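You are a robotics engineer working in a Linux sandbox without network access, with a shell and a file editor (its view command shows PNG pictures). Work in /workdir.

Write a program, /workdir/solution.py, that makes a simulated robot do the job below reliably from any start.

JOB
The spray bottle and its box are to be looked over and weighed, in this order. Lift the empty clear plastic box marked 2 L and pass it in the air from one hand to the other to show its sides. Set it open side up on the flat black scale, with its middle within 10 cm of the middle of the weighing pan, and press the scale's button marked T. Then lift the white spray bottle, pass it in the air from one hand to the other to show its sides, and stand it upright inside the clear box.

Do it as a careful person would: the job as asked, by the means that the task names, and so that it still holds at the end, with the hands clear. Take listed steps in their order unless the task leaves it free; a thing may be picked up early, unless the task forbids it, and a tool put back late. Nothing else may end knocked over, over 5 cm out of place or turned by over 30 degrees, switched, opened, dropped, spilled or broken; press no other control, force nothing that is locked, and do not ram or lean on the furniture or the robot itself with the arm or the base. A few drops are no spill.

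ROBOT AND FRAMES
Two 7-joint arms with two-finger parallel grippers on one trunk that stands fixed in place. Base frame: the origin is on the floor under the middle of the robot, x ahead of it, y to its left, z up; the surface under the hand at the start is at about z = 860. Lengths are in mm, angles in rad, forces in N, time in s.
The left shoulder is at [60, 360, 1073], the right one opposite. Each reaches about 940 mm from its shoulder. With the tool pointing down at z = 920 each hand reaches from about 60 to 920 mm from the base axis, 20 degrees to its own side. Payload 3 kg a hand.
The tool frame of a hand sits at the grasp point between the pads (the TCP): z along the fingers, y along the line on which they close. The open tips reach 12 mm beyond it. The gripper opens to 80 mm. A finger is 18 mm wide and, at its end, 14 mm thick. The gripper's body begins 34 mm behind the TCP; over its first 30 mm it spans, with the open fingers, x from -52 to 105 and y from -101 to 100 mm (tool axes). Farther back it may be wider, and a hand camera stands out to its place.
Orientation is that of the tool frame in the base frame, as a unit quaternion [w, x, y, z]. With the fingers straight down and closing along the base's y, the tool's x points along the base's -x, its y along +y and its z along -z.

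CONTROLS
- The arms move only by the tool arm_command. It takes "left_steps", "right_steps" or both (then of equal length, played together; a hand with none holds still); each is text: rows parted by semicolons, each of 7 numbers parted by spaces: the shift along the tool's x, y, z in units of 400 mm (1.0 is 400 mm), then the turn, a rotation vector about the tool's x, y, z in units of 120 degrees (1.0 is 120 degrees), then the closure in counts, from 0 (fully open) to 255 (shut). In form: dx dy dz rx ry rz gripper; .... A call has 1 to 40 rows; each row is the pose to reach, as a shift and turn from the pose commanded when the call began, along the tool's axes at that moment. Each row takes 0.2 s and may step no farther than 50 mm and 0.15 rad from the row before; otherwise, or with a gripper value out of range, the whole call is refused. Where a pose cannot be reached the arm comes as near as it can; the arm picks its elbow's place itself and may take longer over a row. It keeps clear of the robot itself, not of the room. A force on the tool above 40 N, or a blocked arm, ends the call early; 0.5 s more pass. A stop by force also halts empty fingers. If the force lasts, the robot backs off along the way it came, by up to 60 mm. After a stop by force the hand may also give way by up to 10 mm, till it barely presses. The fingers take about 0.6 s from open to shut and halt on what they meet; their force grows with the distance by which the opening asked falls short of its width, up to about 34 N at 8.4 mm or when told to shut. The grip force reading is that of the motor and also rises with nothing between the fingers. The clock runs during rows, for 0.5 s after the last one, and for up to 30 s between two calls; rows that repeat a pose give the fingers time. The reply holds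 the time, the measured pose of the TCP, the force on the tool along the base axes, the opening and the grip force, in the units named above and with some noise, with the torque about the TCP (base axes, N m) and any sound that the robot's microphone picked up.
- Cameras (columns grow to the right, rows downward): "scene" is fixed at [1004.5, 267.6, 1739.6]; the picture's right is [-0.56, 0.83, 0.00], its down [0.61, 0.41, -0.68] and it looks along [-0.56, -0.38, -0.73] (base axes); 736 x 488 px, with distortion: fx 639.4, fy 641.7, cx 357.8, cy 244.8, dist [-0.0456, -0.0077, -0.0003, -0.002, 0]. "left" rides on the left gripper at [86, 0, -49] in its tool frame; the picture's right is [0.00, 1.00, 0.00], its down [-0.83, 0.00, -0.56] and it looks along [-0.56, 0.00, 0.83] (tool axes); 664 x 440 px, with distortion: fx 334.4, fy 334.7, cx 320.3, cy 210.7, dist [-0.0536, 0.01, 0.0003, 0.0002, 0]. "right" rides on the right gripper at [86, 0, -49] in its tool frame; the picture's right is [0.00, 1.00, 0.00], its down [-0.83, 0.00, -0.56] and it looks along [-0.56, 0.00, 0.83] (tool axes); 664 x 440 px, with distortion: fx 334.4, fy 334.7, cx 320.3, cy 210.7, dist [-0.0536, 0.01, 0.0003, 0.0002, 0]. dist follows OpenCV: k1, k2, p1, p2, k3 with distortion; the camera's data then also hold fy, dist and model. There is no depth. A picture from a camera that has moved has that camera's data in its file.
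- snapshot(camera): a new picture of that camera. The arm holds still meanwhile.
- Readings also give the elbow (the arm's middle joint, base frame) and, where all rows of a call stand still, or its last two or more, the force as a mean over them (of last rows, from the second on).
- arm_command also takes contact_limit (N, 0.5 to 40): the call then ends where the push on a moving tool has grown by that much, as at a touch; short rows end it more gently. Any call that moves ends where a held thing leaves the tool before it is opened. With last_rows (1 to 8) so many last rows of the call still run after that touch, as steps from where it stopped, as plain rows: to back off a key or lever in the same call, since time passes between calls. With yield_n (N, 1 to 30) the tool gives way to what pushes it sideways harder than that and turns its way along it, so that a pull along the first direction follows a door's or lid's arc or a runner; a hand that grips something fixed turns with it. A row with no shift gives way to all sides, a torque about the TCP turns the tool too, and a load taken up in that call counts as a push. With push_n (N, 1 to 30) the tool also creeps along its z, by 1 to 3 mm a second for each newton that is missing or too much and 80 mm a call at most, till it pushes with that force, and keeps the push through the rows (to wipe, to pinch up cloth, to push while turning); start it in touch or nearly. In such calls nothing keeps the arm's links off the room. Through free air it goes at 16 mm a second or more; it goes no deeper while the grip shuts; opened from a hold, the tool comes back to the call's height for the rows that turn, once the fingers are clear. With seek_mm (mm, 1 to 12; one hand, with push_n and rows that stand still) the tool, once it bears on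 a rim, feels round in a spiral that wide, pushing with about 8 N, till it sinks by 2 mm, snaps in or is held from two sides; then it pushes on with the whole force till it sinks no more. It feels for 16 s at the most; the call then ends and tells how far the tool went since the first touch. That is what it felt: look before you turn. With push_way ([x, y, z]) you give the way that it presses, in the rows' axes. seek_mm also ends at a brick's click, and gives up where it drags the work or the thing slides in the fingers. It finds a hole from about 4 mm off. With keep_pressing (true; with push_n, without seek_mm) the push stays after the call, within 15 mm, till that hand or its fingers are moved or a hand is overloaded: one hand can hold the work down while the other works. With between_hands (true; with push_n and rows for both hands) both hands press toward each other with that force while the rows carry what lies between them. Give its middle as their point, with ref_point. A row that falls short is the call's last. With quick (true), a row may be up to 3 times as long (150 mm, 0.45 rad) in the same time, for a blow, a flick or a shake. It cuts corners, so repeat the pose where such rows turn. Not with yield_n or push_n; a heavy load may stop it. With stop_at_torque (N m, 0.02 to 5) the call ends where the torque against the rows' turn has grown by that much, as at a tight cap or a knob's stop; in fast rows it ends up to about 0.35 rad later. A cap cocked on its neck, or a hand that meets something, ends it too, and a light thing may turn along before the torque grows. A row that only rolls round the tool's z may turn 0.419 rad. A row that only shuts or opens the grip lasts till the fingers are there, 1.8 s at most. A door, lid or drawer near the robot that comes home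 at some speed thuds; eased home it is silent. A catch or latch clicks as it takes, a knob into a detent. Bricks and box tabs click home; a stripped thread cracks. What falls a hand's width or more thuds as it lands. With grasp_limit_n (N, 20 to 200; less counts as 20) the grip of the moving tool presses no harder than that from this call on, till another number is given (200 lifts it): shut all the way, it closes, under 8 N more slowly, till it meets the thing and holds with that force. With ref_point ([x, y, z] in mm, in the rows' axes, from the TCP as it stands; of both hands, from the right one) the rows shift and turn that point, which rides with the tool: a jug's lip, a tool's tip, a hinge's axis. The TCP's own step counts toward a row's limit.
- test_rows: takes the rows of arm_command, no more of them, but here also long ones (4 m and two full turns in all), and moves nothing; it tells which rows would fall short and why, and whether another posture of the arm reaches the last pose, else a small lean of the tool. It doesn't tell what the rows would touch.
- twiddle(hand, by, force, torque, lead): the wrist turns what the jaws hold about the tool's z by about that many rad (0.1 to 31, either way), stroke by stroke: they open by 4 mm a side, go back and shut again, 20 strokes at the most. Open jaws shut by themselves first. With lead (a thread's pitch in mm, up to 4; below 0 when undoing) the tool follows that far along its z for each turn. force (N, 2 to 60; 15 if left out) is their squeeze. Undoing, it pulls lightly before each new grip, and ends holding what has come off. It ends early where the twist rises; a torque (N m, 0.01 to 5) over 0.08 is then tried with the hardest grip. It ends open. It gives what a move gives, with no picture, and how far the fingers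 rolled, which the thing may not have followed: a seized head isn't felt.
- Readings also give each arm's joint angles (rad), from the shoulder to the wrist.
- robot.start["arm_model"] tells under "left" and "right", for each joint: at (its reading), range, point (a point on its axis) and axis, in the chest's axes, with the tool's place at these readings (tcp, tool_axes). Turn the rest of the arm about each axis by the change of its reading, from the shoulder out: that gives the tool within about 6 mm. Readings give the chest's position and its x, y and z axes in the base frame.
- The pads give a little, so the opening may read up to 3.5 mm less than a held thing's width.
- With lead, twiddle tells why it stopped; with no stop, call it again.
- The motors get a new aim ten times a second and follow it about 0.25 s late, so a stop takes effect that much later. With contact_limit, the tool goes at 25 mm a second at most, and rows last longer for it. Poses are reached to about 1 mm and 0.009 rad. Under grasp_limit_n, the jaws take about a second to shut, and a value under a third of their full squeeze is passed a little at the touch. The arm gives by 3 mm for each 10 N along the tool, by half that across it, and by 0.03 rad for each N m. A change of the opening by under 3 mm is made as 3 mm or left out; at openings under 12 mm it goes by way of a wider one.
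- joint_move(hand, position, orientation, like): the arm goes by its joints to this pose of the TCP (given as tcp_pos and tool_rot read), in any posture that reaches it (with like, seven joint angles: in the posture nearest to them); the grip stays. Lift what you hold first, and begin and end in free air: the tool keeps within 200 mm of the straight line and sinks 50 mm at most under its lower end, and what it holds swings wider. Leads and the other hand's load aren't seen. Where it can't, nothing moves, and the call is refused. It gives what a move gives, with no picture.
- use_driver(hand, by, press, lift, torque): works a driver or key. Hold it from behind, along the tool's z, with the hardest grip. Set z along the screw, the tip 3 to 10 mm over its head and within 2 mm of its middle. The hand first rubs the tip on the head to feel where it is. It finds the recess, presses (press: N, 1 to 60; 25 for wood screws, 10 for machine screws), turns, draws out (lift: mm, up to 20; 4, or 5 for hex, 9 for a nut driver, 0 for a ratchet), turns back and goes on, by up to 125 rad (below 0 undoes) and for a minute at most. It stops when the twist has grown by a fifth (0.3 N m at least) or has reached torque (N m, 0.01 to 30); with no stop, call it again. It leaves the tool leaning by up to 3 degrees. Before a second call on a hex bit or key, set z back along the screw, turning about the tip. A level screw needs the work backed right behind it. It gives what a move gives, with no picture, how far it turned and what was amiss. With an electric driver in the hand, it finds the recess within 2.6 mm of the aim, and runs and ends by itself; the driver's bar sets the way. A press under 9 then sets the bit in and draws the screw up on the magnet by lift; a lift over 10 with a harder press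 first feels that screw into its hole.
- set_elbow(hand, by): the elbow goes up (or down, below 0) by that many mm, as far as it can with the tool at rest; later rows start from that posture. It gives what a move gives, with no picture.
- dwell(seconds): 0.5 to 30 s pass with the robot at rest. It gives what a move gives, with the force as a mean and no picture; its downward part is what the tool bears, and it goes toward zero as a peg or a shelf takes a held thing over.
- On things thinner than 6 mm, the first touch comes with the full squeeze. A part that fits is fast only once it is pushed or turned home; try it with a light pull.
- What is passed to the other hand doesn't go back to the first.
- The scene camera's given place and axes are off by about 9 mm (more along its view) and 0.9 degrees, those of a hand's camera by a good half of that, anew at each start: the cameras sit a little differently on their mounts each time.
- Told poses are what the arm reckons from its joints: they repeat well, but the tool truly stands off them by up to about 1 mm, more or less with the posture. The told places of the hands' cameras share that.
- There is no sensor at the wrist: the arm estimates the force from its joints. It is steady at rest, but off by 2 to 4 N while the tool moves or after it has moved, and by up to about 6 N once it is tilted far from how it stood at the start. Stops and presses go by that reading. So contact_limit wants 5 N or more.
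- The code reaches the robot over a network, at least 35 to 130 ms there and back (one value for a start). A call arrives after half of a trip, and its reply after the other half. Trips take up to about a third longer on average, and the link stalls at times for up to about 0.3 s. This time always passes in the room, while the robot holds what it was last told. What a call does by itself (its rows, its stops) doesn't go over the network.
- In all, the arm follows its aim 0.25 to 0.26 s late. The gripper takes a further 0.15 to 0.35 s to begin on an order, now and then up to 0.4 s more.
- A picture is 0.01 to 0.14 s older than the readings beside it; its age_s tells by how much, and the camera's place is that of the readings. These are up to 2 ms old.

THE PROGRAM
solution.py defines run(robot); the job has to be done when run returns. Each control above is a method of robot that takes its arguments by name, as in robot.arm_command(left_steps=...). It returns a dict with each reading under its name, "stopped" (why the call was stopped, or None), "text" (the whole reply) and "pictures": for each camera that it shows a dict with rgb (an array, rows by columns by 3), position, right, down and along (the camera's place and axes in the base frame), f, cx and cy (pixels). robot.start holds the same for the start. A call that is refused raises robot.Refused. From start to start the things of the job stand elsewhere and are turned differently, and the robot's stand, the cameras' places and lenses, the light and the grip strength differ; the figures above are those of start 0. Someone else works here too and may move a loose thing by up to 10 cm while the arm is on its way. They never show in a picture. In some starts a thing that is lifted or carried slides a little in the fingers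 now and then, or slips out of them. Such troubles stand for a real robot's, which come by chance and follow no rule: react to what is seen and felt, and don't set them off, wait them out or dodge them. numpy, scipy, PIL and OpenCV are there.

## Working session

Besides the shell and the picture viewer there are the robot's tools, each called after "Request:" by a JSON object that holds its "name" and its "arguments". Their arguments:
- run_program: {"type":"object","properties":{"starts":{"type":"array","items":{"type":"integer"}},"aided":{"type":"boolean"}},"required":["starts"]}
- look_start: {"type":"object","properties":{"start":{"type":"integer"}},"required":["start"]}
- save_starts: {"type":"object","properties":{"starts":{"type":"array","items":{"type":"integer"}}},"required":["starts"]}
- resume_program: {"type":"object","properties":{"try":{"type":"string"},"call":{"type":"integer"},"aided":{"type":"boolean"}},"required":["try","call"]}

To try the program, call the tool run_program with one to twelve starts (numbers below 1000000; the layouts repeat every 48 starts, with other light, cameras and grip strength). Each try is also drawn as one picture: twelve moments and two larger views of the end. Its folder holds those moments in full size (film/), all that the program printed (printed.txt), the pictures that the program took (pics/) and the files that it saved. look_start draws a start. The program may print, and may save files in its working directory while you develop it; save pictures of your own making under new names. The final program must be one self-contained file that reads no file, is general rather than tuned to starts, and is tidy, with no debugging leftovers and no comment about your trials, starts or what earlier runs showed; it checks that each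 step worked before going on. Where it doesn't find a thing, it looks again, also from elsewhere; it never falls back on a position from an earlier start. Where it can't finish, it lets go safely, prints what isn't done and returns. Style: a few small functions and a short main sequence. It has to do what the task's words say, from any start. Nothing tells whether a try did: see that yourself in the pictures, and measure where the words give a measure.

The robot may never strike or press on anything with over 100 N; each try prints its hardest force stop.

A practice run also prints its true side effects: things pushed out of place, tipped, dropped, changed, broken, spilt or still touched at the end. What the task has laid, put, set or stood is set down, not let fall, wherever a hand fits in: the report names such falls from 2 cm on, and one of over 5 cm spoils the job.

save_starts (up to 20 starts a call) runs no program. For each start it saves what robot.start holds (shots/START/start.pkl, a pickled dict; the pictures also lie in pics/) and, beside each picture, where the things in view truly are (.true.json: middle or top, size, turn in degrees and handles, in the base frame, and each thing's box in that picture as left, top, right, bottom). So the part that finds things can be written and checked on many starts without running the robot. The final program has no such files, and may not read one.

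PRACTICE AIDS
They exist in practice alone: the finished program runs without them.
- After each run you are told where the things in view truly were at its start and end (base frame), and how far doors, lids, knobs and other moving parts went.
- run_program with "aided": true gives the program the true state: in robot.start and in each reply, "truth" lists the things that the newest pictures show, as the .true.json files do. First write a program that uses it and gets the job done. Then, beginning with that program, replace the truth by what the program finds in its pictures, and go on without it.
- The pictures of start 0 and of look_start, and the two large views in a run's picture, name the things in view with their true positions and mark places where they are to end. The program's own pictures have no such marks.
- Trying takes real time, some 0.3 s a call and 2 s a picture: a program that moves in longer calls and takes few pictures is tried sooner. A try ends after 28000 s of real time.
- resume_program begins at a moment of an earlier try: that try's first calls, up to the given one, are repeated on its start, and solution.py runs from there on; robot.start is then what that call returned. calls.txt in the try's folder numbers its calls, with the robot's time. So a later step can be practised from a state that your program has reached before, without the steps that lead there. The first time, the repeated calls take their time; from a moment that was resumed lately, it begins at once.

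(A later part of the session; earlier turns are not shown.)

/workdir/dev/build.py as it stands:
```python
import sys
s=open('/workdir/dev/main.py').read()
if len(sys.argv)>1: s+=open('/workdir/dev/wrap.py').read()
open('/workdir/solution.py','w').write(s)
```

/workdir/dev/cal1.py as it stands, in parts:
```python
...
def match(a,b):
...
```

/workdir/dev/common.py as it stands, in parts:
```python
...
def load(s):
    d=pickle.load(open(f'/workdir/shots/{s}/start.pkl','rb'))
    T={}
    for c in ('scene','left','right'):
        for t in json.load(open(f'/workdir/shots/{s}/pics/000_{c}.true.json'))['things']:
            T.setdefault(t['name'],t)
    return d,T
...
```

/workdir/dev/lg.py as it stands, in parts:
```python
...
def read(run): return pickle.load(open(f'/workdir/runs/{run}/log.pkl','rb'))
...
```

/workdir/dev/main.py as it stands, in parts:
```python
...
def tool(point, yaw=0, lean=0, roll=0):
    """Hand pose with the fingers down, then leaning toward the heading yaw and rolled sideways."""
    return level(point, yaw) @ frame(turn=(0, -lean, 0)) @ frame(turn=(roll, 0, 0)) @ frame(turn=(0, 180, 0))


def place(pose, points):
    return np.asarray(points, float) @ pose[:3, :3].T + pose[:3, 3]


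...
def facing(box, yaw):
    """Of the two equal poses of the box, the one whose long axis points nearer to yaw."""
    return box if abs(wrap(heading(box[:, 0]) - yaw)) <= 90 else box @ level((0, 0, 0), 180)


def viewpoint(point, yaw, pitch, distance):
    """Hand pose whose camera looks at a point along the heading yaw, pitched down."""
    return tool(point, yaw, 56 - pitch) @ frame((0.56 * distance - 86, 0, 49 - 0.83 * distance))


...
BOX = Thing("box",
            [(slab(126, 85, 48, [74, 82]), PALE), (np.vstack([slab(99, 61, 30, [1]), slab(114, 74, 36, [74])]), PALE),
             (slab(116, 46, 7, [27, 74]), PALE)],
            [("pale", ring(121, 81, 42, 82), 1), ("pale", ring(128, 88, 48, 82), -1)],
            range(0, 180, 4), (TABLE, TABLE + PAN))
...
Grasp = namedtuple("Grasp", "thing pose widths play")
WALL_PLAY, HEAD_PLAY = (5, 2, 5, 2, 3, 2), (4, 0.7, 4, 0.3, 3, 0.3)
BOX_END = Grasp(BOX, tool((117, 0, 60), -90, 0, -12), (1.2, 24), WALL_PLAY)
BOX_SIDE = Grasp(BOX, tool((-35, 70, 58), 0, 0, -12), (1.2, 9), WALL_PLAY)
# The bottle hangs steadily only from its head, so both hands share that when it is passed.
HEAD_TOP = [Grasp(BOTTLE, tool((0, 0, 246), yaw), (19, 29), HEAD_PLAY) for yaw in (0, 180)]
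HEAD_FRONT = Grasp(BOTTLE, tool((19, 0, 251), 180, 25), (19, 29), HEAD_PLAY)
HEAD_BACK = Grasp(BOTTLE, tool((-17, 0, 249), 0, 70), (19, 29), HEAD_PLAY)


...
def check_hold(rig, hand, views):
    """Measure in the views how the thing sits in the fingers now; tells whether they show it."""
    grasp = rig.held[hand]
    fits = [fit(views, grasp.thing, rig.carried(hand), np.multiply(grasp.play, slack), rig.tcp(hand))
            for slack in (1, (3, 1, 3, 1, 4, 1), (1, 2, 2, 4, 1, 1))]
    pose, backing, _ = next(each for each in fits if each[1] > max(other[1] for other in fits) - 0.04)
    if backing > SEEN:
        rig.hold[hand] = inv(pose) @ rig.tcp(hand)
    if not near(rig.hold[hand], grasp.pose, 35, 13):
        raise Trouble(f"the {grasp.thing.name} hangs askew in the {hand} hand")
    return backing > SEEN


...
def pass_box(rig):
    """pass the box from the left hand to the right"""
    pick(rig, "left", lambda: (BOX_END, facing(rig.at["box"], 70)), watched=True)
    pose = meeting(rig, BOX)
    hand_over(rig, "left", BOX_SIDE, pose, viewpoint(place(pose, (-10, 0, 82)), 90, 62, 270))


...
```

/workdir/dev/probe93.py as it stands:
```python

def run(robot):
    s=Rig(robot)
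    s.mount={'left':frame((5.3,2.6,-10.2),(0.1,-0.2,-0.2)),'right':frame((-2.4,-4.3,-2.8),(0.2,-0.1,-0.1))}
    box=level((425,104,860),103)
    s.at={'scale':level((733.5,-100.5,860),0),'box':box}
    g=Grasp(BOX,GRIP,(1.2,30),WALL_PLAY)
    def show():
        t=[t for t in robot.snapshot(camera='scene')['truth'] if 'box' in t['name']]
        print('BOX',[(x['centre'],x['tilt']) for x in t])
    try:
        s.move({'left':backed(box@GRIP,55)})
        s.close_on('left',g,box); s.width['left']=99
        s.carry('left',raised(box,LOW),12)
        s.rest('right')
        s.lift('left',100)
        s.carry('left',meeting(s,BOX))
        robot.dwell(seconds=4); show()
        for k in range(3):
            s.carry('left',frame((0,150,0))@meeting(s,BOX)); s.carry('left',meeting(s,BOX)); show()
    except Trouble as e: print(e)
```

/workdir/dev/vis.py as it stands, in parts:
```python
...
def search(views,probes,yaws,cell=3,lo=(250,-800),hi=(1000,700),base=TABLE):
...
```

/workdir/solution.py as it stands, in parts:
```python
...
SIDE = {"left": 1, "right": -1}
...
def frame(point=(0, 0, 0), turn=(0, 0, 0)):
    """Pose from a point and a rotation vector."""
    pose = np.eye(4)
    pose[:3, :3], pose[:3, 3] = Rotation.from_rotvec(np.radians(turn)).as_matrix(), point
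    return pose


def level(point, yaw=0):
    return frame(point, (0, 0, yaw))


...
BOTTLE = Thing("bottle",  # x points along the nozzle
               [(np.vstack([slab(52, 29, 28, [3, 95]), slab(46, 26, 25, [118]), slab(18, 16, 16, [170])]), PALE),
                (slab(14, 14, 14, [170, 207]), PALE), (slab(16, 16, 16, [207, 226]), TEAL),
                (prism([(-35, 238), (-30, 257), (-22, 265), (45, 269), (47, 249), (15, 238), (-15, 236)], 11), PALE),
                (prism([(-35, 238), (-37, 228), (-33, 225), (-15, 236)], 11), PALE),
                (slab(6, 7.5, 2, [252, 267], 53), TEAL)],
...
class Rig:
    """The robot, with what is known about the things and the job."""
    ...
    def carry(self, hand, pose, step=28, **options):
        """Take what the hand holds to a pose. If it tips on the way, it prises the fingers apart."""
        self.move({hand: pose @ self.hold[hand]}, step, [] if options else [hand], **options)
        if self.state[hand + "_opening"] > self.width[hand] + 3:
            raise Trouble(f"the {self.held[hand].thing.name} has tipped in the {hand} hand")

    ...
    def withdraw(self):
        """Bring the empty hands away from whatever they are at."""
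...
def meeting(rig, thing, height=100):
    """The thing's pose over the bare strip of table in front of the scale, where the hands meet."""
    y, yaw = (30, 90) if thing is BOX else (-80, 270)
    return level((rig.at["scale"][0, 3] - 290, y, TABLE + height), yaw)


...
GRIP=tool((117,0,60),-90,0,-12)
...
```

Request:
{"name": "resume_program", "arguments": {"try": "019_start93", "call": 37, "aided": true}}

```text
start 93: the program ran to its end; ended at 106 s after 18 calls; force stops 0; side effects: tray is still touched; tray doesn't lie flat; picture: runs/025_start93/film.png
truly, at the start (base frame, mm): finished parts box middle [425.0, 103.0, 901.0], turned 103.0 degrees; bench scale pan top [733.0, -100.0, 878.0], turned -90.0 degrees; bench scale tare button middle [629.0, -155.0, 879.0], slid to -0.0 (shut 0.0, open 2.0); spray bottle middle [444.0, -282.0, 995.0], turned 156.0 degrees; tray top [425.0, 103.0, 864.0], turned 103.0 degrees; spray bottle trigger middle [478.0, -297.0, 1085.0], turned to -0.0 degrees (shut 0.0, open 20.0); thick printed peg middle [605.0, 155.0, 875.0], turned -90.0 degrees; printed peg middle [620.0, 205.0, 875.0], turned -90.0 degrees; printed hook middle [631.0, 84.0, 864.0], turned -140.0 degrees; printed hook middle [701.0, 171.0, 864.0], turned -65.0 degrees; printed test cube middle [710.0, 65.0, 870.0], turned -75.0 degrees; print head middle [841.0, -401.0, 1080.0], slid to 90.0 (shut 0.0, open 100.0); printer file button middle [702.0, -394.0, 889.0], slid to -0.0 (shut 0.0, open 2.0); printer heat button middle [702.0, -426.0, 889.0], slid to -0.0 (shut 0.0, open 2.0); filament scrap middle [633.0, -228.0, 861.0], turned -60.0 degrees; printer print button middle [702.0, -458.0, 889.0], slid to -0.0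 (shut 0.0, open 2.0)
truly, at the end (base frame, mm): finished parts box middle [445.0, 39.0, 968.0], turned 90.0 degrees; bench scale pan top [733.0, -100.0, 878.0], turned -90.0 degrees; bench scale tare button middle [629.0, -155.0, 879.0], slid to -0.0 (shut 0.0, open 2.0); spray bottle middle [472.0, -504.0, 995.0], turned 70.0 degrees; tray top [445.0, 49.0, 933.0], turned 90.0 degrees; thick printed peg middle [605.0, 155.0, 875.0], turned -90.0 degrees; printed peg middle [620.0, 205.0, 875.0], turned -90.0 degrees; printed hook middle [631.0, 84.0, 864.0], turned -140.0 degrees; spray bottle trigger middle [460.0, -538.0, 1085.0], turned to -0.0 degrees (shut 0.0, open 20.0); printed hook middle [701.0, 171.0, 864.0], turned -65.0 degrees; index card middle [630.0, 335.0, 861.0], turned -94.0 degrees; printed test cube middle [710.0, 65.0, 870.0], turned -75.0 degrees; printed base plate middle [735.0, 315.0, 866.0], turned -86.0 degrees; bench scale middle [715.0, -100.0, 869.0], turned -90.0 degrees; index card middle [635.0, 485.0, 861.0], turned -87.0 degrees; washer middle [855.0, 95.0, 875.0], turned -90.0 degrees
truly, parts that move: bench scale tare button slides from 0 (shut) to 2 (open) mm: -0 at the start, -0 to -0 on the way, -0 at the end; spray bottle trigger turns from 0 (shut) to 20 (open) degrees: -0 at the start, -0 to -0 on the way, -0 at the end; print head slides from 0 (shut) to 100 (open) mm: 90 at the start, 90 to 90 on the way, 90 at the end; printer file button slides from 0 (shut) to 2 (open) mm: -0 at the start, -0 to -0 on the way, -0 at the end; printer heat button slides from 0 (shut) to 2 (open) mm: -0 at the start, -0 to -0 on the way, -0 at the end; printer print button slides from 0 (shut) to 2 (open) mm: -0 at the start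, -0 to -0 on the way, -0 at the end; printer power switch turns from -11 (shut) to 11 (open) degrees: -11 at the start, -11 to -11 on the way, -11 at the end; print bed slides from -32 (shut) to 32 (open) mm: 0 at the start, 0 to 0 on the way, 0 at the end
  l 71.5 [396 228 973] e1/0.4 Fz 1.9 op 79.9 q 0.1 -0.5 0.3 2.8 0.5 0.7 0.2  
  l 74.4 [398 217 920] e1/0.4 Fz 3.0 op 79.9 q 0.1 -0.3 0.3 2.9 0.6 0.5 0.2 14 
  l 76.6 [398 217 920] e1/0.4 Fz 3.4 op 17.3 q 0.1 -0.3 0.3 2.9 0.6 0.5 0.2  
  l 78.7 [399 217 965] e1/0.2 Fz -1.4 op 17.3 q 0.1 -0.5 0.3 2.8 0.5 0.7 0.2  
  r 82.2 [ 440 -370 1301] e1/0.3 Fz -0.3 op 79.9 q -0.3 -0.5 0.2 2.0 0.1 1.7 -0.1  
  l 84.2 [ 398  217 1020] e1/0.4 Fz -1.7 op 21.9 q 0.0 -0.6 0.3 2.8 0.5 0.9 0.2  
  l 86.1 [ 445  146 1020] e1/0.3 Fz -1.5 op 21.6 q 0.1 -0.3 0.4 2.6 0.4 0.8 0.2  
BOX [([445.0, 49.0, 954.0], 24)]
  l 93.3 [ 443  297 1020] e1/0.3 Fz -0.9 op 21.6 q -0.0 -0.4 0.1 2.7 0.3 0.9 -0.1  
  l 95.8 [ 444  146 1020] e1/0.3 Fz 0.6 op 21.6 q 0.1 -0.3 0.4 2.6 0.4 0.8 0.2  
BOX [([445.0, 48.0, 955.0], 24)]
  l 98.4 [ 444  297 1019] e1/0.3 Fz -1.0 op 20.5 q -0.1 -0.4 0.1 2.7 0.3 0.9 -0.1  
  l 101.0 [ 444  147 1020] e0/0.3 Fz -1.3 op 20.0 q 0.1 -0.3 0.4 2.6 0.4 0.8 0.2  
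BOX [([445.0, 40.0, 969.0], 16)]
  l 103.6 [ 443  297 1020] e0/0.3 Fz -2.1 op 20.0 q -0.0 -0.4 0.1 2.7 0.3 0.9 -0.1  
  l 106.1 [ 444  146 1019] e1/0.3 Fz -1.1 op 20.0 q 0.1 -0.3 0.4 2.6 0.4 0.8 0.2  
BOX [([445.0, 39.0, 968.0], 16)]
```

```bash
cd /workdir; python3 dev/build.py dev; echo "GRIP=tool((116,0,53),-90,0,-12)" >> solution.py; cat dev/probe93.py >> solution.py
```

```text
(no output)
```

Request:
{"name": "resume_program", "arguments": {"try": "019_start93", "call": 37, "aided": true}}

```text
start 93: the program ran to its end; ended at 106 s after 18 calls; force stops 0; side effects: tray is still touched; picture: runs/026_start93/film.png
truly, at the start (base frame, mm): finished parts box middle [425.0, 103.0, 901.0], turned 103.0 degrees; bench scale pan top [733.0, -100.0, 878.0], turned -90.0 degrees; bench scale tare button middle [629.0, -155.0, 879.0], slid to -0.0 (shut 0.0, open 2.0); spray bottle middle [444.0, -282.0, 995.0], turned 156.0 degrees; tray top [425.0, 103.0, 864.0], turned 103.0 degrees; spray bottle trigger middle [478.0, -297.0, 1085.0], turned to -0.0 degrees (shut 0.0, open 20.0); thick printed peg middle [605.0, 155.0, 875.0], turned -90.0 degrees; printed peg middle [620.0, 205.0, 875.0], turned -90.0 degrees; printed hook middle [631.0, 84.0, 864.0], turned -140.0 degrees; printed hook middle [701.0, 171.0, 864.0], turned -65.0 degrees; printed test cube middle [710.0, 65.0, 870.0], turned -75.0 degrees; print head middle [841.0, -401.0, 1080.0], slid to 90.0 (shut 0.0, open 100.0); printer file button middle [702.0, -394.0, 889.0], slid to -0.0 (shut 0.0, open 2.0); printer heat button middle [702.0, -426.0, 889.0], slid to -0.0 (shut 0.0, open 2.0); filament scrap middle [633.0, -228.0, 861.0], turned -60.0 degrees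; printer print button middle [702.0, -458.0, 889.0], slid to -0.0 (shut 0.0, open 2.0)
truly, at the end (base frame, mm): finished parts box middle [445.0, 30.0, 1001.0], turned 90.0 degrees; bench scale pan top [733.0, -100.0, 878.0], turned -90.0 degrees; bench scale tare button middle [629.0, -155.0, 879.0], slid to -0.0 (shut 0.0, open 2.0); spray bottle middle [472.0, -504.0, 995.0], turned 70.0 degrees; tray top [445.0, 30.0, 964.0], turned 90.0 degrees; thick printed peg middle [605.0, 155.0, 875.0], turned -90.0 degrees; printed peg middle [620.0, 205.0, 875.0], turned -90.0 degrees; printed hook middle [631.0, 84.0, 864.0], turned -140.0 degrees; spray bottle trigger middle [460.0, -538.0, 1085.0], turned to -0.0 degrees (shut 0.0, open 20.0); printed hook middle [701.0, 171.0, 864.0], turned -65.0 degrees; index card middle [630.0, 335.0, 861.0], turned -94.0 degrees; printed test cube middle [710.0, 65.0, 870.0], turned -75.0 degrees; printed base plate middle [735.0, 315.0, 866.0], turned -86.0 degrees; bench scale middle [715.0, -100.0, 869.0], turned -90.0 degrees; index card middle [635.0, 485.0, 861.0], turned -87.0 degrees; washer middle [855.0, 95.0, 875.0], turned -90.0 degrees
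truly, parts that move: bench scale tare button slides from 0 (shut) to 2 (open) mm: -0 at the start, -0 to -0 on the way, -0 at the end; spray bottle trigger turns from 0 (shut) to 20 (open) degrees: -0 at the start, -0 to -0 on the way, -0 at the end; print head slides from 0 (shut) to 100 (open) mm: 90 at the start, 90 to 90 on the way, 90 at the end; printer file button slides from 0 (shut) to 2 (open) mm: -0 at the start, -0 to -0 on the way, -0 at the end; printer heat button slides from 0 (shut) to 2 (open) mm: -0 at the start, -0 to -0 on the way, -0 at the end; printer print button slides from 0 (shut) to 2 (open) mm: -0 at the start, -0 to -0 on the way, -0 at the end
  l 71.5 [396 228 967] e1/0.4 Fz 2.1 op 79.9 q 0.1 -0.5 0.3 2.8 0.5 0.7 0.2  
  l 74.4 [398 216 913] e1/0.4 Fz 2.5 op 79.9 q 0.1 -0.3 0.3 2.9 0.6 0.5 0.1 14 
  l 76.6 [398 216 913] e1/0.4 Fz 2.6 op 17.3 q 0.1 -0.3 0.3 2.9 0.6 0.5 0.2  
  l 78.7 [399 216 958] e1/0.1 Fz -1.8 op 17.3 q 0.1 -0.4 0.3 2.8 0.5 0.6 0.2  
  r 82.1 [ 441 -370 1300] e1/0.3 Fz -0.8 op 79.9 q -0.3 -0.5 0.2 2.0 0.1 1.7 -0.1  
  l 84.0 [ 399  216 1013] e1/0.1 Fz -2.8 op 17.3 q 0.0 -0.6 0.3 2.8 0.5 0.8 0.2  
  l 86.0 [ 443  146 1013] e0/0.5 Fz -1.4 op 17.3 q 0.1 -0.3 0.4 2.6 0.4 0.8 0.2  
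BOX [([444.0, 30.0, 1002.0], 0)]
  l 93.1 [ 443  296 1013] e0/0.3 Fz -0.8 op 17.3 q -0.0 -0.4 0.1 2.7 0.3 0.9 -0.1  
  l 95.7 [ 444  146 1013] e1/0.3 Fz -0.2 op 17.3 q 0.1 -0.3 0.4 2.6 0.4 0.8 0.2  
BOX [([445.0, 31.0, 1001.0], 0)]
  l 98.3 [ 443  296 1013] e1/0.3 Fz -0.7 op 17.3 q -0.1 -0.4 0.2 2.7 0.4 0.9 -0.1  
  l 100.8 [ 444  146 1013] e1/0.3 Fz -1.1 op 17.3 q 0.1 -0.3 0.4 2.6 0.4 0.8 0.2  
BOX [([445.0, 30.0, 1000.0], 0)]
  l 103.4 [ 443  296 1012] e1/0.3 Fz -1.5 op 17.3 q -0.0 -0.4 0.1 2.7 0.3 0.9 -0.1  
  l 106.0 [ 443  146 1013] e0/0.3 Fz -2.1 op 17.3 q 0.1 -0.3 0.4 2.6 0.4 0.8 0.2  
BOX [([445.0, 30.0, 1001.0], 0)]
```

```bash
cd /workdir; python3 dev/build.py dev; echo "GRIP=tool((35,-70,58),180,0,-12)" >> solution.py; sed 's/s.move({.left.:backed(box@GRIP,55)})/s.move({"left":raised(s.aim["left"],80)}); s.move({"left":backed(box@GRIP,130)}); s.move({"left":backed(box@GRIP,55)})/' dev/probe93.py >> solution.py; grep -n "backed(box" solution.py
```

```text
892:        s.move({"left":raised(s.aim["left"],80)}); s.move({"left":backed(box@GRIP,130)}); s.move({"left":backed(box@GRIP,55)})
```

Request:
{"name": "resume_program", "arguments": {"try": "019_start93", "call": 37, "aided": true}}

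```text
start 93: the program ran to its end; ended at 112 s after 20 calls; force stops 0; side effects: tray is still touched; tray doesn't lie flat; picture: runs/027_start93/film.png
truly, at the start (base frame, mm): finished parts box middle [425.0, 103.0, 901.0], turned 103.0 degrees; bench scale pan top [733.0, -100.0, 878.0], turned -90.0 degrees; bench scale tare button middle [629.0, -155.0, 879.0], slid to -0.0 (shut 0.0, open 2.0); spray bottle middle [444.0, -282.0, 995.0], turned 156.0 degrees; tray top [425.0, 103.0, 864.0], turned 103.0 degrees; spray bottle trigger middle [478.0, -297.0, 1085.0], turned to -0.0 degrees (shut 0.0, open 20.0); thick printed peg middle [605.0, 155.0, 875.0], turned -90.0 degrees; printed peg middle [620.0, 205.0, 875.0], turned -90.0 degrees; printed hook middle [631.0, 84.0, 864.0], turned -140.0 degrees; printed hook middle [701.0, 171.0, 864.0], turned -65.0 degrees; printed test cube middle [710.0, 65.0, 870.0], turned -75.0 degrees; print head middle [841.0, -401.0, 1080.0], slid to 90.0 (shut 0.0, open 100.0); printer file button middle [702.0, -394.0, 889.0], slid to -0.0 (shut 0.0, open 2.0); printer heat button middle [702.0, -426.0, 889.0], slid to -0.0 (shut 0.0, open 2.0); filament scrap middle [633.0, -228.0, 861.0], turned -60.0 degrees; printer print button middle [702.0, -458.0, 889.0], slid to -0.0 (shut 0.0, open 2.0)
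truly, at the end (base frame, mm): finished parts box middle [442.0, 17.0, 986.0], turned 87.0 degrees; bench scale pan top [733.0, -100.0, 878.0], turned -90.0 degrees; bench scale tare button middle [629.0, -155.0, 879.0], slid to -0.0 (shut 0.0, open 2.0); spray bottle middle [472.0, -504.0, 995.0], turned 70.0 degrees; tray top [443.0, 26.0, 951.0], turned 87.0 degrees; printed hook middle [631.0, 84.0, 864.0], turned -140.0 degrees; thick printed peg middle [605.0, 155.0, 875.0], turned -90.0 degrees; printed peg middle [620.0, 205.0, 875.0], turned -90.0 degrees; printed test cube middle [710.0, 65.0, 870.0], turned -75.0 degrees; printed hook middle [701.0, 171.0, 864.0], turned -65.0 degrees; spray bottle trigger middle [460.0, -538.0, 1085.0], turned to -0.0 degrees (shut 0.0, open 20.0); bench scale middle [715.0, -100.0, 869.0], turned -90.0 degrees; index card middle [630.0, 335.0, 861.0], turned -94.0 degrees; filament scrap middle [633.0, -228.0, 861.0], turned -60.0 degrees; printed base plate middle [735.0, 315.0, 866.0], turned -86.0 degrees; washer middle [855.0, 95.0, 875.0], turned -90.0 degrees
truly, parts that move: bench scale tare button slides from 0 (shut) to 2 (open) mm: -0 at the start, -0 to -0 on the way, -0 at the end; spray bottle trigger turns from 0 (shut) to 20 (open) degrees: -0 at the start, -0 to -0 on the way, -0 at the end; print head slides from 0 (shut) to 100 (open) mm: 90 at the start, 90 to 90 on the way, 90 at the end; printer file button slides from 0 (shut) to 2 (open) mm: -0 at the start, -0 to -0 on the way, -0 at the end; printer heat button slides from 0 (shut) to 2 (open) mm: -0 at the start, -0 to -0 on the way, -0 at the end; printer print button slides from 0 (shut) to 2 (open) mm: -0 at the start, -0 to -0 on the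 way, -0 at the end
  l 71.9 [ 397  227 1054] e0/0.1 Fz -1.4 op 79.9 q 0.0 -0.6 0.3 2.7 0.4 1.0 0.2  
  l 75.9 [ 511  160 1045] e0/0.5 Fz 0.9 op 79.9 q 0.2 -0.0 0.2 2.1 0.1 1.2 -1.0  
  l 77.7 [496 156 972] e0/0.5 Fz 3.2 op 79.9 q 0.2 0.0 0.2 2.3 0.1 1.0 -1.0  
  l 80.5 [486 154 918] e0/0.5 Fz 2.0 op 79.9 q 0.2 0.1 0.2 2.4 0.1 0.9 -1.0 14 
  l 82.7 [486 154 918] e0/0.5 Fz 3.3 op 3.0 q 0.2 0.1 0.2 2.4 0.1 0.9 -1.0  
  l 84.8 [485 154 963] e0/0.4 Fz -2.6 op 3.0 q 0.2 0.0 0.2 2.3 0.1 1.0 -1.0  
  r 88.2 [ 440 -370 1300] e0/0.1 Fz 0.3 op 79.9 q -0.3 -0.5 0.2 2.0 0.1 1.7 -0.1  
  l 90.2 [ 485  154 1018] e0/0.1 Fz -2.3 op 3.0 q 0.2 -0.1 0.2 2.3 0.2 1.1 -1.0  
  l 92.3 [ 514   65 1018] e1/0.6 Fz -0.8 op 3.0 q 0.3 0.1 0.3 2.0 0.1 1.2 -1.1  
BOX [([445.0, 29.0, 1002.0], 1)]
  l 99.5 [ 514  216 1018] e1/0.3 Fz -1.0 op 3.0 q 0.1 -0.0 0.1 2.2 0.1 1.2 -1.3  
  l 102.0 [ 514   65 1018] e0/0.4 Fz -1.3 op 3.0 q 0.3 0.1 0.3 2.0 0.1 1.2 -1.1  
BOX [([444.0, 29.0, 1002.0], 1)]
  l 104.6 [ 514  215 1017] e1/0.3 Fz -1.5 op 3.0 q 0.1 -0.0 0.1 2.2 0.1 1.2 -1.3  
  l 107.2 [ 514   65 1018] e1/0.3 Fz -1.3 op 3.0 q 0.3 0.1 0.3 2.0 0.1 1.2 -1.1  
BOX [([445.0, 29.0, 1002.0], 1)]
  l 109.8 [ 514  215 1018] e0/0.3 Fz 0.0 op 3.0 q 0.1 -0.0 0.1 2.2 0.1 1.2 -1.3  
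  l 112.3 [ 514   65 1018] e1/0.3 Fz -0.4 op 3.0 q 0.3 0.1 0.3 2.0 0.1 1.2 -1.1  
BOX [([442.0, 17.0, 986.0], 15)]
```

```bash
cd /workdir; python3 dev/build.py dev; echo "GRIP=tool((35,-69,52),180,0,-12)" >> solution.py; sed 's/s.move({.left.:backed(box@GRIP,55)})/s.move({"left":raised(s.aim["left"],80)}); s.move({"left":backed(box@GRIP,130)}); s.move({"left":backed(box@GRIP,55)})/' dev/probe93.py | sed 's/range(3)/range(6)/' >> solution.py
```

```text
(no output)
```

Request:
{"name": "resume_program", "arguments": {"try": "019_start93", "call": 37, "aided": true}}

```text
start 93: the program ran to its end; ended at 128 s after 29 calls; force stops 0; side effects: tray is still touched; tray doesn't lie flat; picture: runs/028_start93/film.png
truly, at the start (base frame, mm): finished parts box middle [425.0, 103.0, 901.0], turned 103.0 degrees; bench scale pan top [733.0, -100.0, 878.0], turned -90.0 degrees; bench scale tare button middle [629.0, -155.0, 879.0], slid to -0.0 (shut 0.0, open 2.0); spray bottle middle [444.0, -282.0, 995.0], turned 156.0 degrees; tray top [425.0, 103.0, 864.0], turned 103.0 degrees; spray bottle trigger middle [478.0, -297.0, 1085.0], turned to -0.0 degrees (shut 0.0, open 20.0); thick printed peg middle [605.0, 155.0, 875.0], turned -90.0 degrees; printed peg middle [620.0, 205.0, 875.0], turned -90.0 degrees; printed hook middle [631.0, 84.0, 864.0], turned -140.0 degrees; printed hook middle [701.0, 171.0, 864.0], turned -65.0 degrees; printed test cube middle [710.0, 65.0, 870.0], turned -75.0 degrees; print head middle [841.0, -401.0, 1080.0], slid to 90.0 (shut 0.0, open 100.0); printer file button middle [702.0, -394.0, 889.0], slid to -0.0 (shut 0.0, open 2.0); printer heat button middle [702.0, -426.0, 889.0], slid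 to -0.0 (shut 0.0, open 2.0); filament scrap middle [633.0, -228.0, 861.0], turned -60.0 degrees; printer print button middle [702.0, -458.0, 889.0], slid to -0.0 (shut 0.0, open 2.0)
truly, at the end (base frame, mm): finished parts box middle [441.0, 14.0, 970.0], turned 87.0 degrees; bench scale pan top [733.0, -100.0, 878.0], turned -90.0 degrees; bench scale tare button middle [629.0, -155.0, 879.0], slid to -0.0 (shut 0.0, open 2.0); spray bottle middle [472.0, -504.0, 995.0], turned 70.0 degrees; tray top [443.0, 27.0, 935.0], turned 87.0 degrees; printed hook middle [631.0, 84.0, 864.0], turned -140.0 degrees; thick printed peg middle [605.0, 155.0, 875.0], turned -90.0 degrees; printed peg middle [620.0, 205.0, 875.0], turned -90.0 degrees; printed test cube middle [710.0, 65.0, 870.0], turned -75.0 degrees; printed hook middle [701.0, 171.0, 864.0], turned -65.0 degrees; spray bottle trigger middle [460.0, -538.0, 1085.0], turned to -0.0 degrees (shut 0.0, open 20.0); bench scale middle [715.0, -100.0, 869.0], turned -90.0 degrees; index card middle [630.0, 335.0, 861.0], turned -94.0 degrees; filament scrap middle [633.0, -228.0, 861.0], turned -60.0 degrees; printed base plate middle [735.0, 315.0, 866.0], turned -86.0 degrees; washer middle [855.0, 95.0, 875.0], turned -90.0 degrees
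truly, parts that move: bench scale tare button slides from 0 (shut) to 2 (open) mm: -0 at the start, -0 to -0 on the way, -0 at the end; spray bottle trigger turns from 0 (shut) to 20 (open) degrees: -0 at the start, -0 to -0 on the way, -0 at the end; print head slides from 0 (shut) to 100 (open) mm: 90 at the start, 90 to 90 on the way, 90 at the end; printer file button slides from 0 (shut) to 2 (open) mm: -0 at the start, -0 to -0 on the way, -0 at the end; printer heat button slides from 0 (shut) to 2 (open) mm: -0 at the start, -0 to -0 on the way, -0 at the end; printer print button slides from 0 (shut) to 2 (open) mm: -0 at the start, -0 to -0 on the way, -0 at the end
  l 71.9 [ 397  227 1054] e0/0.1 Fz -1.4 op 79.9 q 0.0 -0.6 0.3 2.7 0.4 1.0 0.2  
  l 75.9 [ 511  159 1039] e1/0.4 Fz 1.2 op 79.9 q 0.2 -0.0 0.2 2.2 0.1 1.2 -1.0  
  l 77.7 [495 156 965] e1/0.5 Fz 3.3 op 79.9 q 0.2 0.0 0.2 2.3 0.1 1.0 -1.0  
  l 80.6 [484 153 912] e0/0.4 Fz 1.6 op 79.9 q 0.2 0.1 0.2 2.4 0.1 0.8 -1.0 14 
  l 82.9 [484 154 912] e0/0.1 Fz 1.0 op 3.0 q 0.2 0.1 0.2 2.4 0.1 0.8 -1.0  
  l 85.1 [485 153 957] e1/0.2 Fz -2.7 op 3.0 q 0.2 0.0 0.2 2.3 0.1 1.0 -1.0  
  r 88.5 [ 440 -370 1300] e1/0.3 Fz 0.3 op 79.9 q -0.3 -0.5 0.2 2.0 0.1 1.7 -0.1  
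  l 90.4 [ 485  153 1012] e1/0.0 Fz -1.3 op 3.0 q 0.2 -0.1 0.2 2.3 0.2 1.1 -1.0  
  l 92.6 [ 513   65 1012] e1/0.1 Fz 0.1 op 3.0 q 0.3 0.1 0.3 2.0 0.1 1.2 -1.1  
BOX [([445.0, 29.0, 1001.0], 1)]
  l 99.7 [ 513  215 1011] e1/0.4 Fz -0.7 op 3.5 q 0.1 -0.0 0.1 2.2 0.1 1.1 -1.3  
  l 102.3 [ 513   65 1012] e0/0.2 Fz -1.2 op 3.5 q 0.3 0.1 0.3 2.0 0.1 1.2 -1.1  
BOX [([441.0, 14.0, 971.0], 20)]
  l 104.9 [ 513  216 1012] e1/0.4 Fz -2.0 op 3.5 q 0.1 -0.0 0.1 2.2 0.1 1.1 -1.3  
  l 107.4 [ 513   65 1012] e1/0.2 Fz -1.6 op 3.5 q 0.3 0.1 0.3 2.0 0.1 1.2 -1.1  
BOX [([441.0, 14.0, 970.0], 20)]
  l 110.0 [ 513  215 1012] e0/0.2 Fz 0.3 op 3.5 q 0.1 -0.0 0.1 2.2 0.1 1.1 -1.3  
  l 112.6 [ 513   65 1012] e1/0.2 Fz -1.2 op 3.5 q 0.3 0.1 0.3 2.0 0.1 1.2 -1.1  
BOX [([441.0, 14.0, 970.0], 20)]
  l 115.2 [ 513  215 1011] e1/0.2 Fz -1.6 op 3.5 q 0.1 -0.0 0.2 2.2 0.1 1.1 -1.3  
  l 117.8 [ 513   65 1011] e1/0.2 Fz -1.6 op 3.5 q 0.3 0.1 0.3 2.0 0.1 1.2 -1.1  
BOX [([441.0, 13.0, 970.0], 20)]
  l 120.4 [ 513  215 1012] e1/0.4 Fz -0.8 op 3.5 q 0.1 -0.0 0.2 2.2 0.1 1.1 -1.3  
  l 122.9 [ 514   65 1011] e1/0.4 Fz -1.0 op 3.5 q 0.3 0.1 0.3 2.0 0.1 1.2 -1.1  
BOX [([441.0, 14.0, 970.0], 20)]
  l 125.5 [ 512  215 1011] e1/0.2 Fz -1.2 op 3.5 q 0.1 -0.0 0.2 2.2 0.1 1.1 -1.3  
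  l 128.1 [ 513   65 1012] e1/0.4 Fz 0.2 op 3.5 q 0.3 0.1 0.3 2.0 0.1 1.2 -1.1  
BOX [([441.0, 14.0, 970.0], 20)]
```

```bash
cd /workdir; python3 dev/build.py dev; echo "GRIP=tool((116,0,53),-90,0,-12)" >> solution.py; sed 's/range(3)/range(10)/' dev/probe93.py >> solution.py
```

```text
(no output)
```

Request:
{"name": "resume_program", "arguments": {"try": "019_start93", "call": 37, "aided": true}}

```text
start 93: the program ran to its end; ended at 100 s after 14 calls; force stops 0; side effects: none; picture: runs/029_start93/film.png
truly, at the start (base frame, mm): finished parts box middle [425.0, 103.0, 901.0], turned 103.0 degrees; bench scale pan top [733.0, -100.0, 878.0], turned -90.0 degrees; bench scale tare button middle [629.0, -155.0, 879.0], slid to -0.0 (shut 0.0, open 2.0); spray bottle middle [444.0, -282.0, 995.0], turned 156.0 degrees; tray top [425.0, 103.0, 864.0], turned 103.0 degrees; spray bottle trigger middle [478.0, -297.0, 1085.0], turned to -0.0 degrees (shut 0.0, open 20.0); thick printed peg middle [605.0, 155.0, 875.0], turned -90.0 degrees; printed peg middle [620.0, 205.0, 875.0], turned -90.0 degrees; printed hook middle [631.0, 84.0, 864.0], turned -140.0 degrees; printed hook middle [701.0, 171.0, 864.0], turned -65.0 degrees; printed test cube middle [710.0, 65.0, 870.0], turned -75.0 degrees; print head middle [841.0, -401.0, 1080.0], slid to 90.0 (shut 0.0, open 100.0); printer file button middle [702.0, -394.0, 889.0], slid to -0.0 (shut 0.0, open 2.0); printer heat button middle [702.0, -426.0, 889.0], slid to -0.0 (shut 0.0, open 2.0); filament scrap middle [633.0, -228.0, 861.0], turned -60.0 degrees; printer print button middle [702.0, -458.0, 889.0], slid to -0.0 (shut 0.0, open 2.0)
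truly, at the end (base frame, mm): finished parts box middle [444.0, 85.0, 901.0], turned 89.0 degrees; bench scale pan top [733.0, -100.0, 878.0], turned -90.0 degrees; bench scale tare button middle [629.0, -155.0, 879.0], slid to -0.0 (shut 0.0, open 2.0); spray bottle middle [472.0, -504.0, 995.0], turned 70.0 degrees; tray top [444.0, 85.0, 864.0], turned 89.0 degrees; thick printed peg middle [605.0, 155.0, 875.0], turned -90.0 degrees; printed peg middle [620.0, 205.0, 875.0], turned -90.0 degrees; printed hook middle [631.0, 84.0, 864.0], turned -140.0 degrees; spray bottle trigger middle [460.0, -538.0, 1085.0], turned to -0.0 degrees (shut 0.0, open 20.0); index card middle [630.0, 335.0, 861.0], turned -94.0 degrees; printed hook middle [701.0, 171.0, 864.0], turned -65.0 degrees; printed test cube middle [710.0, 65.0, 870.0], turned -75.0 degrees; printed base plate middle [735.0, 315.0, 866.0], turned -86.0 degrees; index card middle [635.0, 485.0, 861.0], turned -87.0 degrees; bench scale middle [715.0, -100.0, 869.0], turned -90.0 degrees; washer middle [855.0, 95.0, 875.0], turned -90.0 degrees
truly, parts that move: bench scale tare button slides from 0 (shut) to 2 (open) mm: -0 at the start, -0 to -0 on the way, -0 at the end; spray bottle trigger turns from 0 (shut) to 20 (open) degrees: -0 at the start, -0 to -0 on the way, -0 at the end; print head slides from 0 (shut) to 100 (open) mm: 90 at the start, 90 to 90 on the way, 90 at the end; printer file button slides from 0 (shut) to 2 (open) mm: -0 at the start, -0 to -0 on the way, -0 at the end; printer heat button slides from 0 (shut) to 2 (open) mm: -0 at the start, -0 to -0 on the way, -0 at the end; printer print button slides from 0 (shut) to 2 (open) mm: -0 at the start, -0 to -0 on the way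, -0 at the end
  l 71.5 [396 228 967] e1/0.4 Fz 2.1 op 79.9 q 0.1 -0.5 0.3 2.8 0.5 0.7 0.2  
  l 74.4 [398 216 913] e1/0.4 Fz 2.5 op 79.9 q 0.1 -0.3 0.3 2.9 0.6 0.5 0.1 14 
  l 76.6 [398 216 913] e1/0.4 Fz 2.6 op 17.3 q 0.1 -0.3 0.3 2.9 0.6 0.5 0.2  
  l 78.7 [399 216 958] e1/0.3 Fz -2.1 op 17.3 q 0.1 -0.4 0.3 2.8 0.5 0.7 0.2  
  r 82.1 [ 441 -370 1300] e1/0.3 Fz -0.8 op 79.9 q -0.3 -0.5 0.2 2.0 0.1 1.7 -0.1  
  l 84.0 [ 398  216 1013] e1/0.0 Fz -2.9 op 17.3 q 0.0 -0.6 0.3 2.8 0.5 0.9 0.2  
  l 86.0 [ 444  146 1013] e1/0.5 Fz -1.8 op 17.3 q 0.1 -0.3 0.4 2.6 0.4 0.8 0.2  
BOX [([445.0, 30.0, 1002.0], 0)]
  l 93.1 [ 443  296 1012] e1/0.5 Fz -0.3 op 17.3 q -0.0 -0.4 0.1 2.7 0.3 0.9 -0.1  
  l 95.7 [ 444  146 1013] e1/0.4 Fz -0.2 op 17.3 q 0.1 -0.3 0.4 2.6 0.4 0.8 0.2  
BOX [([444.0, 30.0, 1001.0], 0)]
  l 98.3 [ 443  296 1012] e1/0.5 Fz -0.6 op 17.3 q -0.1 -0.4 0.2 2.7 0.3 0.9 -0.1  
  l 100.3 [ 443  172 1013] e26/0.3 Fz 1.2 op 0.0 q 0.1 -0.3 0.3 2.6 0.4 0.8 0.1  stopped in row 8 (left hand): the held thing left the tool
  HEARD : thud
stopped in row 8 (left hand): the held thing left the tool; the commanded
the box slipped out of the left hand
```

```bash
cd /workdir
for f in runs/01[678]_*/printed.txt runs/024*/printed.txt; do python3 - "$f" <<'E'
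import sys,re
L=open(sys.argv[1]).read().split('\n')
step=''; out=[]; op={'l':None,'r':None}; last=None; big=False; ops=set()
for l in L:
    if l.startswith('STEP'): step=l.split()[1]
    mm=re.match(r'  ([lr]) [\d.]+ \[ *(\S+) +(\S+) +(\d+)\] .* op ([\d.-]+) .*',l)
    if mm:
        op[mm.group(1)]=float(mm.group(5))
        if 'TOUCH' in l and step in('clear_way','stand_bottle'):
            e=int(re.search(r' e(\d+)/',l).group(1)); out.append('%s down e%d'%(step[:5],e)); big|=e>19
    if l.startswith('FIT') and ' bottle ' in l and step in('pass_bottle','stand_bottle'):
        h='r' if step=='pass_bottle' else 'l'
        if op[h] is not None and op[h]<30 and l.split()[1]!=last:
            last=l.split()[1]
            t=re.findall(r'\((\S+) (\S+) (\S+) y(\S+) t([\d.]+)\)',l); dz=int(t[1][2])-int(t[0][2])
            out.append('%s op%.1f dz%+d t%s'%(h,op[h],dz,t[1][4])); big|=dz<-4 or float(t[1][4])>4
if big: print(sys.argv[1].split('/')[1],' | '.join(out))
E
done
python3 - <<'E'
import sys,glob; sys.path.insert(0,'/workdir/dev')
from common import load
seen={}
for d in glob.glob('/workdir/shots/*'):
    s=int(d.split('/')[-1])
    try: st,T=load(s)
    except Exception as e: continue
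    b=T.get('finished parts box')
    if b: seen[s%48]=(int(b['centre'][0]),int(b['centre'][1]),int(b['yaw']%180))
print(len(seen),sorted(seen.values(),key=lambda v:v[2]))
print([j['range'] for j in st['arm_model']['left']['joints']] if 'joints' in st['arm_model']['left'] else st['arm_model']['left'].keys())
E
```

```text
016_start65 clear down e12 | r op23.8 dz-26 t3.6 | r op23.8 dz-1 t2.1 | l op24.1 dz-2 t1.5 | l op24.1 dz-1 t0.6 | stand down e11
017_start80 clear down e35 | clear down e35 | r op24.0 dz+4 t1.4 | l op24.0 dz-4 t1.4 | l op24.0 dz+0 t0.6 | stand down e13
024_start82 clear down e12 | r op24.0 dz+2 t1.2 | l op24.0 dz+2 t2.2 | l op24.0 dz-28 t0.9 | l op24.0 dz-1 t4.4 | l op24.0 dz+0 t1.4 | stand down e16
47 [(418, 280, 3), (538, 108, 6), (432, 231, 9), (480, 172, 10), (486, 148, 17), (430, 308, 56), (442, 111, 62), (492, 172, 65), (554, 184, 68), (545, 81, 71), (506, 124, 76), (564, 198, 78), (538, 1, 81), (500, 170, 82), (444, 173, 83), (521, 216, 85), (451, 137, 85), (507, 375, 85), (582, 277, 85), (569, 344, 88), (454, 239, 88), (508, 112, 91), (453, -48, 91), (533, 133, 92), (516, 159, 94), (447, 189, 94), (425, 220, 95), (464, 47, 98), (494, 48, 99), (450, 278, 100), (510, 115, 100), (399, 329, 102), (425, 103, 103), (557, 76, 105), (500, 298, 110), (432, 409, 111), (498, 348, 114), (551, 286, 115), (543, 239, 116), (475, 127, 117), (472, 138, 117), (537, 294, 156), (471, 106, 164), (442, 250, 167), (484, 124, 170), (447, 257, 171), (473, 191, 173)]
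dict_keys(['at', 'range', 'point', 'axis', 'slides', 'tcp', 'tool_axes'])
```

```bash
cd /workdir; cat > dev/probe93b.py <<'E'

def run(robot):
    s=Rig(robot); H=HAND
    s.closure[H]=255; s.held[H]=GRIP; s.hold[H]=GRIP.pose; s.width[H]=99
    s.at={'scale':level((733.5,-100.5,860),0)}
    last=None
    try:
        s.withdraw()
        for k in range(CYCLES):
            s.carry(H,frame((0,150*SIDE[H]*(1-k%2),0))@meeting(s,BOTTLE,100))
            t=[t for t in robot.snapshot(camera='scene')['truth'] if t['name']=='spray bottle']
            now=[(round(x['centre'][2]/3),x['tilt']//2) for x in t]
            if now!=last: print(s.state['t'],s.state[H+'_opening'],[(x['centre'],x['tilt']) for x in t])
            last=now
    except Trouble as e: print(s.state['t'],e)
E
python3 dev/build.py; echo "GRIP=HEAD_BACK;HAND='left';CYCLES=50" >> solution.py; cat dev/probe93b.py >> solution.py
```

```text
(no output)
```

Request:
{"name": "resume_program", "arguments": {"try": "019_start93", "call": 128, "aided": true}}

```text
start 93: the program ran to its end; ended at 399 s after 102 calls; force stops 0; side effects: spray is still touched; picture: runs/030_start93/film.png
truly, at the start (base frame, mm): finished parts box middle [425.0, 103.0, 901.0], turned 103.0 degrees; bench scale pan top [733.0, -100.0, 878.0], turned -90.0 degrees; bench scale tare button middle [629.0, -155.0, 879.0], slid to -0.0 (shut 0.0, open 2.0); spray bottle middle [444.0, -282.0, 995.0], turned 156.0 degrees; tray top [425.0, 103.0, 864.0], turned 103.0 degrees; spray bottle trigger middle [478.0, -297.0, 1085.0], turned to -0.0 degrees (shut 0.0, open 20.0); thick printed peg middle [605.0, 155.0, 875.0], turned -90.0 degrees; printed peg middle [620.0, 205.0, 875.0], turned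 -90.0 degrees; printed hook middle [631.0, 84.0, 864.0], turned -140.0 degrees; printed hook middle [701.0, 171.0, 864.0], turned -65.0 degrees; printed test cube middle [710.0, 65.0, 870.0], turned -75.0 degrees; print head middle [841.0, -401.0, 1080.0], slid to 90.0 (shut 0.0, open 100.0); printer file button middle [702.0, -394.0, 889.0], slid to -0.0 (shut 0.0, open 2.0); printer heat button middle [702.0, -426.0, 889.0], slid to -0.0 (shut 0.0, open 2.0); filament scrap middle [633.0, -228.0, 861.0], turned -60.0 degrees; printer print button middle [702.0, -458.0, 889.0], slid to -0.0 (shut 0.0, open 2.0)
truly, at the end (base frame, mm): finished parts box middle [738.0, -68.0, 919.0], turned 125.0 degrees; bench scale pan top [733.0, -100.0, 878.0], turned -90.0 degrees; bench scale tare button middle [629.0, -155.0, 879.0], slid to -0.0 (shut 0.0, open 2.0); spray bottle middle [444.0, -83.0, 1093.0], turned 90.0 degrees; tray top [738.0, -68.0, 882.0], turned 125.0 degrees; spray bottle trigger middle [444.0, -120.0, 1183.0], turned to -0.0 degrees (shut 0.0, open 20.0); printed hook middle [631.0, 84.0, 864.0], turned -140.0 degrees; filament scrap middle [633.0, -228.0, 861.0], turned -60.0 degrees; thick printed peg middle [605.0, 155.0, 875.0], turned -90.0 degrees; bench scale middle [715.0, -100.0, 869.0], turned -90.0 degrees; printed test cube middle [710.0, 65.0, 870.0], turned -75.0 degrees
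truly, parts that move: bench scale tare button slides from 0 (shut) to 2 (open) mm: -0 at the start, -0 to 2 on the way, -0 at the end; spray bottle trigger turns from 0 (shut) to 20 (open) degrees: -0 at the start, -0 to -0 on the way, -0 at the end; print head slides from 0 (shut) to 100 (open) mm: 90 at the start, 90 to 90 on the way, 90 at the end; printer file button slides from 0 (shut) to 2 (open) mm: -0 at the start, -0 to -0 on the way, -0 at the end; printer heat button slides from 0 (shut) to 2 (open) mm: -0 at the start, -0 to -0 on the way, -0 at the end; printer print button slides from 0 (shut) to 2 (open) mm: -0 at the start, -0 to -0 on the way, -0 at the end; printer carriage slides from -55 (shut) to 30 (open) mm: 0 at the start, 0 to 0 on the way, 0 at the end; print bed slides from -32 (shut) to 32 (open) mm: 0 at the start, 0 to 0 on the way, 0 at the end
271.3 24.0 [([444.0, 66.0, 1093.0], 0)]
289.4 24.0 [([444.0, -83.0, 1094.0], 0)]
292.0 24.0 [([443.0, 67.0, 1093.0], 0)]
325.8 24.0 [([444.0, -83.0, 1094.0], 0)]
328.4 24.0 [([444.0, 67.0, 1093.0], 0)]
346.6 24.0 [([443.0, -83.0, 1094.0], 0)]
349.2 24.0 [([443.0, 67.0, 1093.0], 0)]
357.0 24.0 [([444.0, -83.0, 1094.0], 0)]
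359.6 24.0 [([443.0, 67.0, 1092.0], 0)]
367.4 24.0 [([443.0, -83.0, 1094.0], 0)]
370.0 24.0 [([444.0, 67.0, 1093.0], 0)]
```

```bash
cd /workdir; cp dev/main.py dev/main_v6.py; python3 - <<'E'
s=open('dev/main.py').read()
def rep(a,b):
    global s
    assert s.count(a)==1,(s.count(a),a)
    s=s.replace(a,b)
rep('''WALL_PLAY, HEAD_PLAY = (5, 2, 5, 2, 3, 2), (4, 0.7, 4, 0.3, 3, 0.3)
BOX_END = Grasp(BOX, tool((117, 0, 60), -90, 0, -12), (1.2, 24), WALL_PLAY)
BOX_SIDE = Grasp(BOX, tool((-35, 70, 58), 0, 0, -12), (1.2, 9), WALL_PLAY)
# The bottle hangs steadily only from its head, so both hands share that when it is passed.
HEAD_TOP = [Grasp(BOTTLE, tool((0, 0, 246), yaw), (19, 29), HEAD_PLAY) for yaw in (0, 180)]
HEAD_FRONT = Grasp(BOTTLE, tool((19, 0, 251), 180, 25), (19, 29), HEAD_PLAY)
HEAD_BACK = Grasp(BOTTLE, tool((-17, 0, 249), 0, 70), (19, 29), HEAD_PLAY)
''','''WALL, HEAD = ((1.2, 9), (5, 2, 5, 2, 3, 2)), ((19, 29), (4, 0.7, 4, 0.3, 3, 0.3))
# The box is held under the rim of its long walls, the bottle by its head, from which it hangs steadily.
NEAR_WALL = Grasp(BOX, tool((-35, 70, 57), 0, 0, -12), *WALL)
FAR_WALL = Grasp(BOX, tool((35, -70, 57), 180, 0, -12), *WALL)
HEAD_TOP = [Grasp(BOTTLE, tool((0, 0, 246), yaw), *HEAD) for yaw in (0, 180)]
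HEAD_FRONT = Grasp(BOTTLE, tool((19, 0, 251), 180, 25), *HEAD)
HEAD_BACK = Grasp(BOTTLE, tool((-17, 0, 249), 0, 70), *HEAD)
''')
rep('(BOX_END, facing(rig.at["box"], 70))','(FAR_WALL, facing(rig.at["box"], 125))')
s=s.replace('BOX_SIDE','NEAR_WALL')
rep('viewpoint(place(pose, (-10, 0, 82)), 90, 62, 270)','viewpoint(place(pose, (-10, 0, 82)), 80, 56, 300)')
rep('grasp.pose, 35, 13)','grasp.pose, 35, 24)')
open('dev/main.py','w').write(s)
import sys,glob; sys.path.insert(0,'/workdir/dev')
from common import load
for d in sorted(glob.glob('/workdir/shots/*')):
    n=int(d.split('/')[-1])
    try: st,T=load(n)
    except Exception as e: continue
    b=T.get('finished parts box')
    if b and (not 63<b['yaw']%180<150 or b['centre'][1]>370 or b['centre'][1]<10 or b['centre'][0]>565 or b['centre'][0]<405): print(n%48,b['centre'][:2],b['yaw']%180,end='; ')
print(st['arm_model']['left']['range'])
E
python3 dev/build.py dev
```

```text
0 [484.0, 124.0] 170.0; 10 [430.0, 308.0] 56.0; 16 [447.0, 257.0] 171.0; 19 [442.0, 111.0] 62.0; 20 [486.0, 148.0] 17.0; 22 [507.0, 375.0] 85.0; 23 [471.0, 106.0] 164.0; 24 [432.0, 231.0] 9.0; 26 [432.0, 409.0] 111.0; 28 [582.0, 277.0] 85.0; 30 [480.0, 172.0] 10.0; 33 [399.0, 329.0] 102.0; 35 [569.0, 344.0] 88.0; 39 [538.0, 108.0] 6.0; 4 [538.0, 1.0] 81.0; 42 [537.0, 294.0] 156.0; 47 [418.0, 280.0] 3.0; 6 [453.0, -48.0] 91.0; 7 [442.0, 250.0] 167.0; 8 [473.0, 191.0] 173.0; [[-2.86234, 2.86234], [-1.72788, 1.72788], [-2.86234, 2.86234], [0.10472, 3.03687], [-2.86234, 2.86234], [-0.57596, 3.12414], [-3.64774, 2.07694]]
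```

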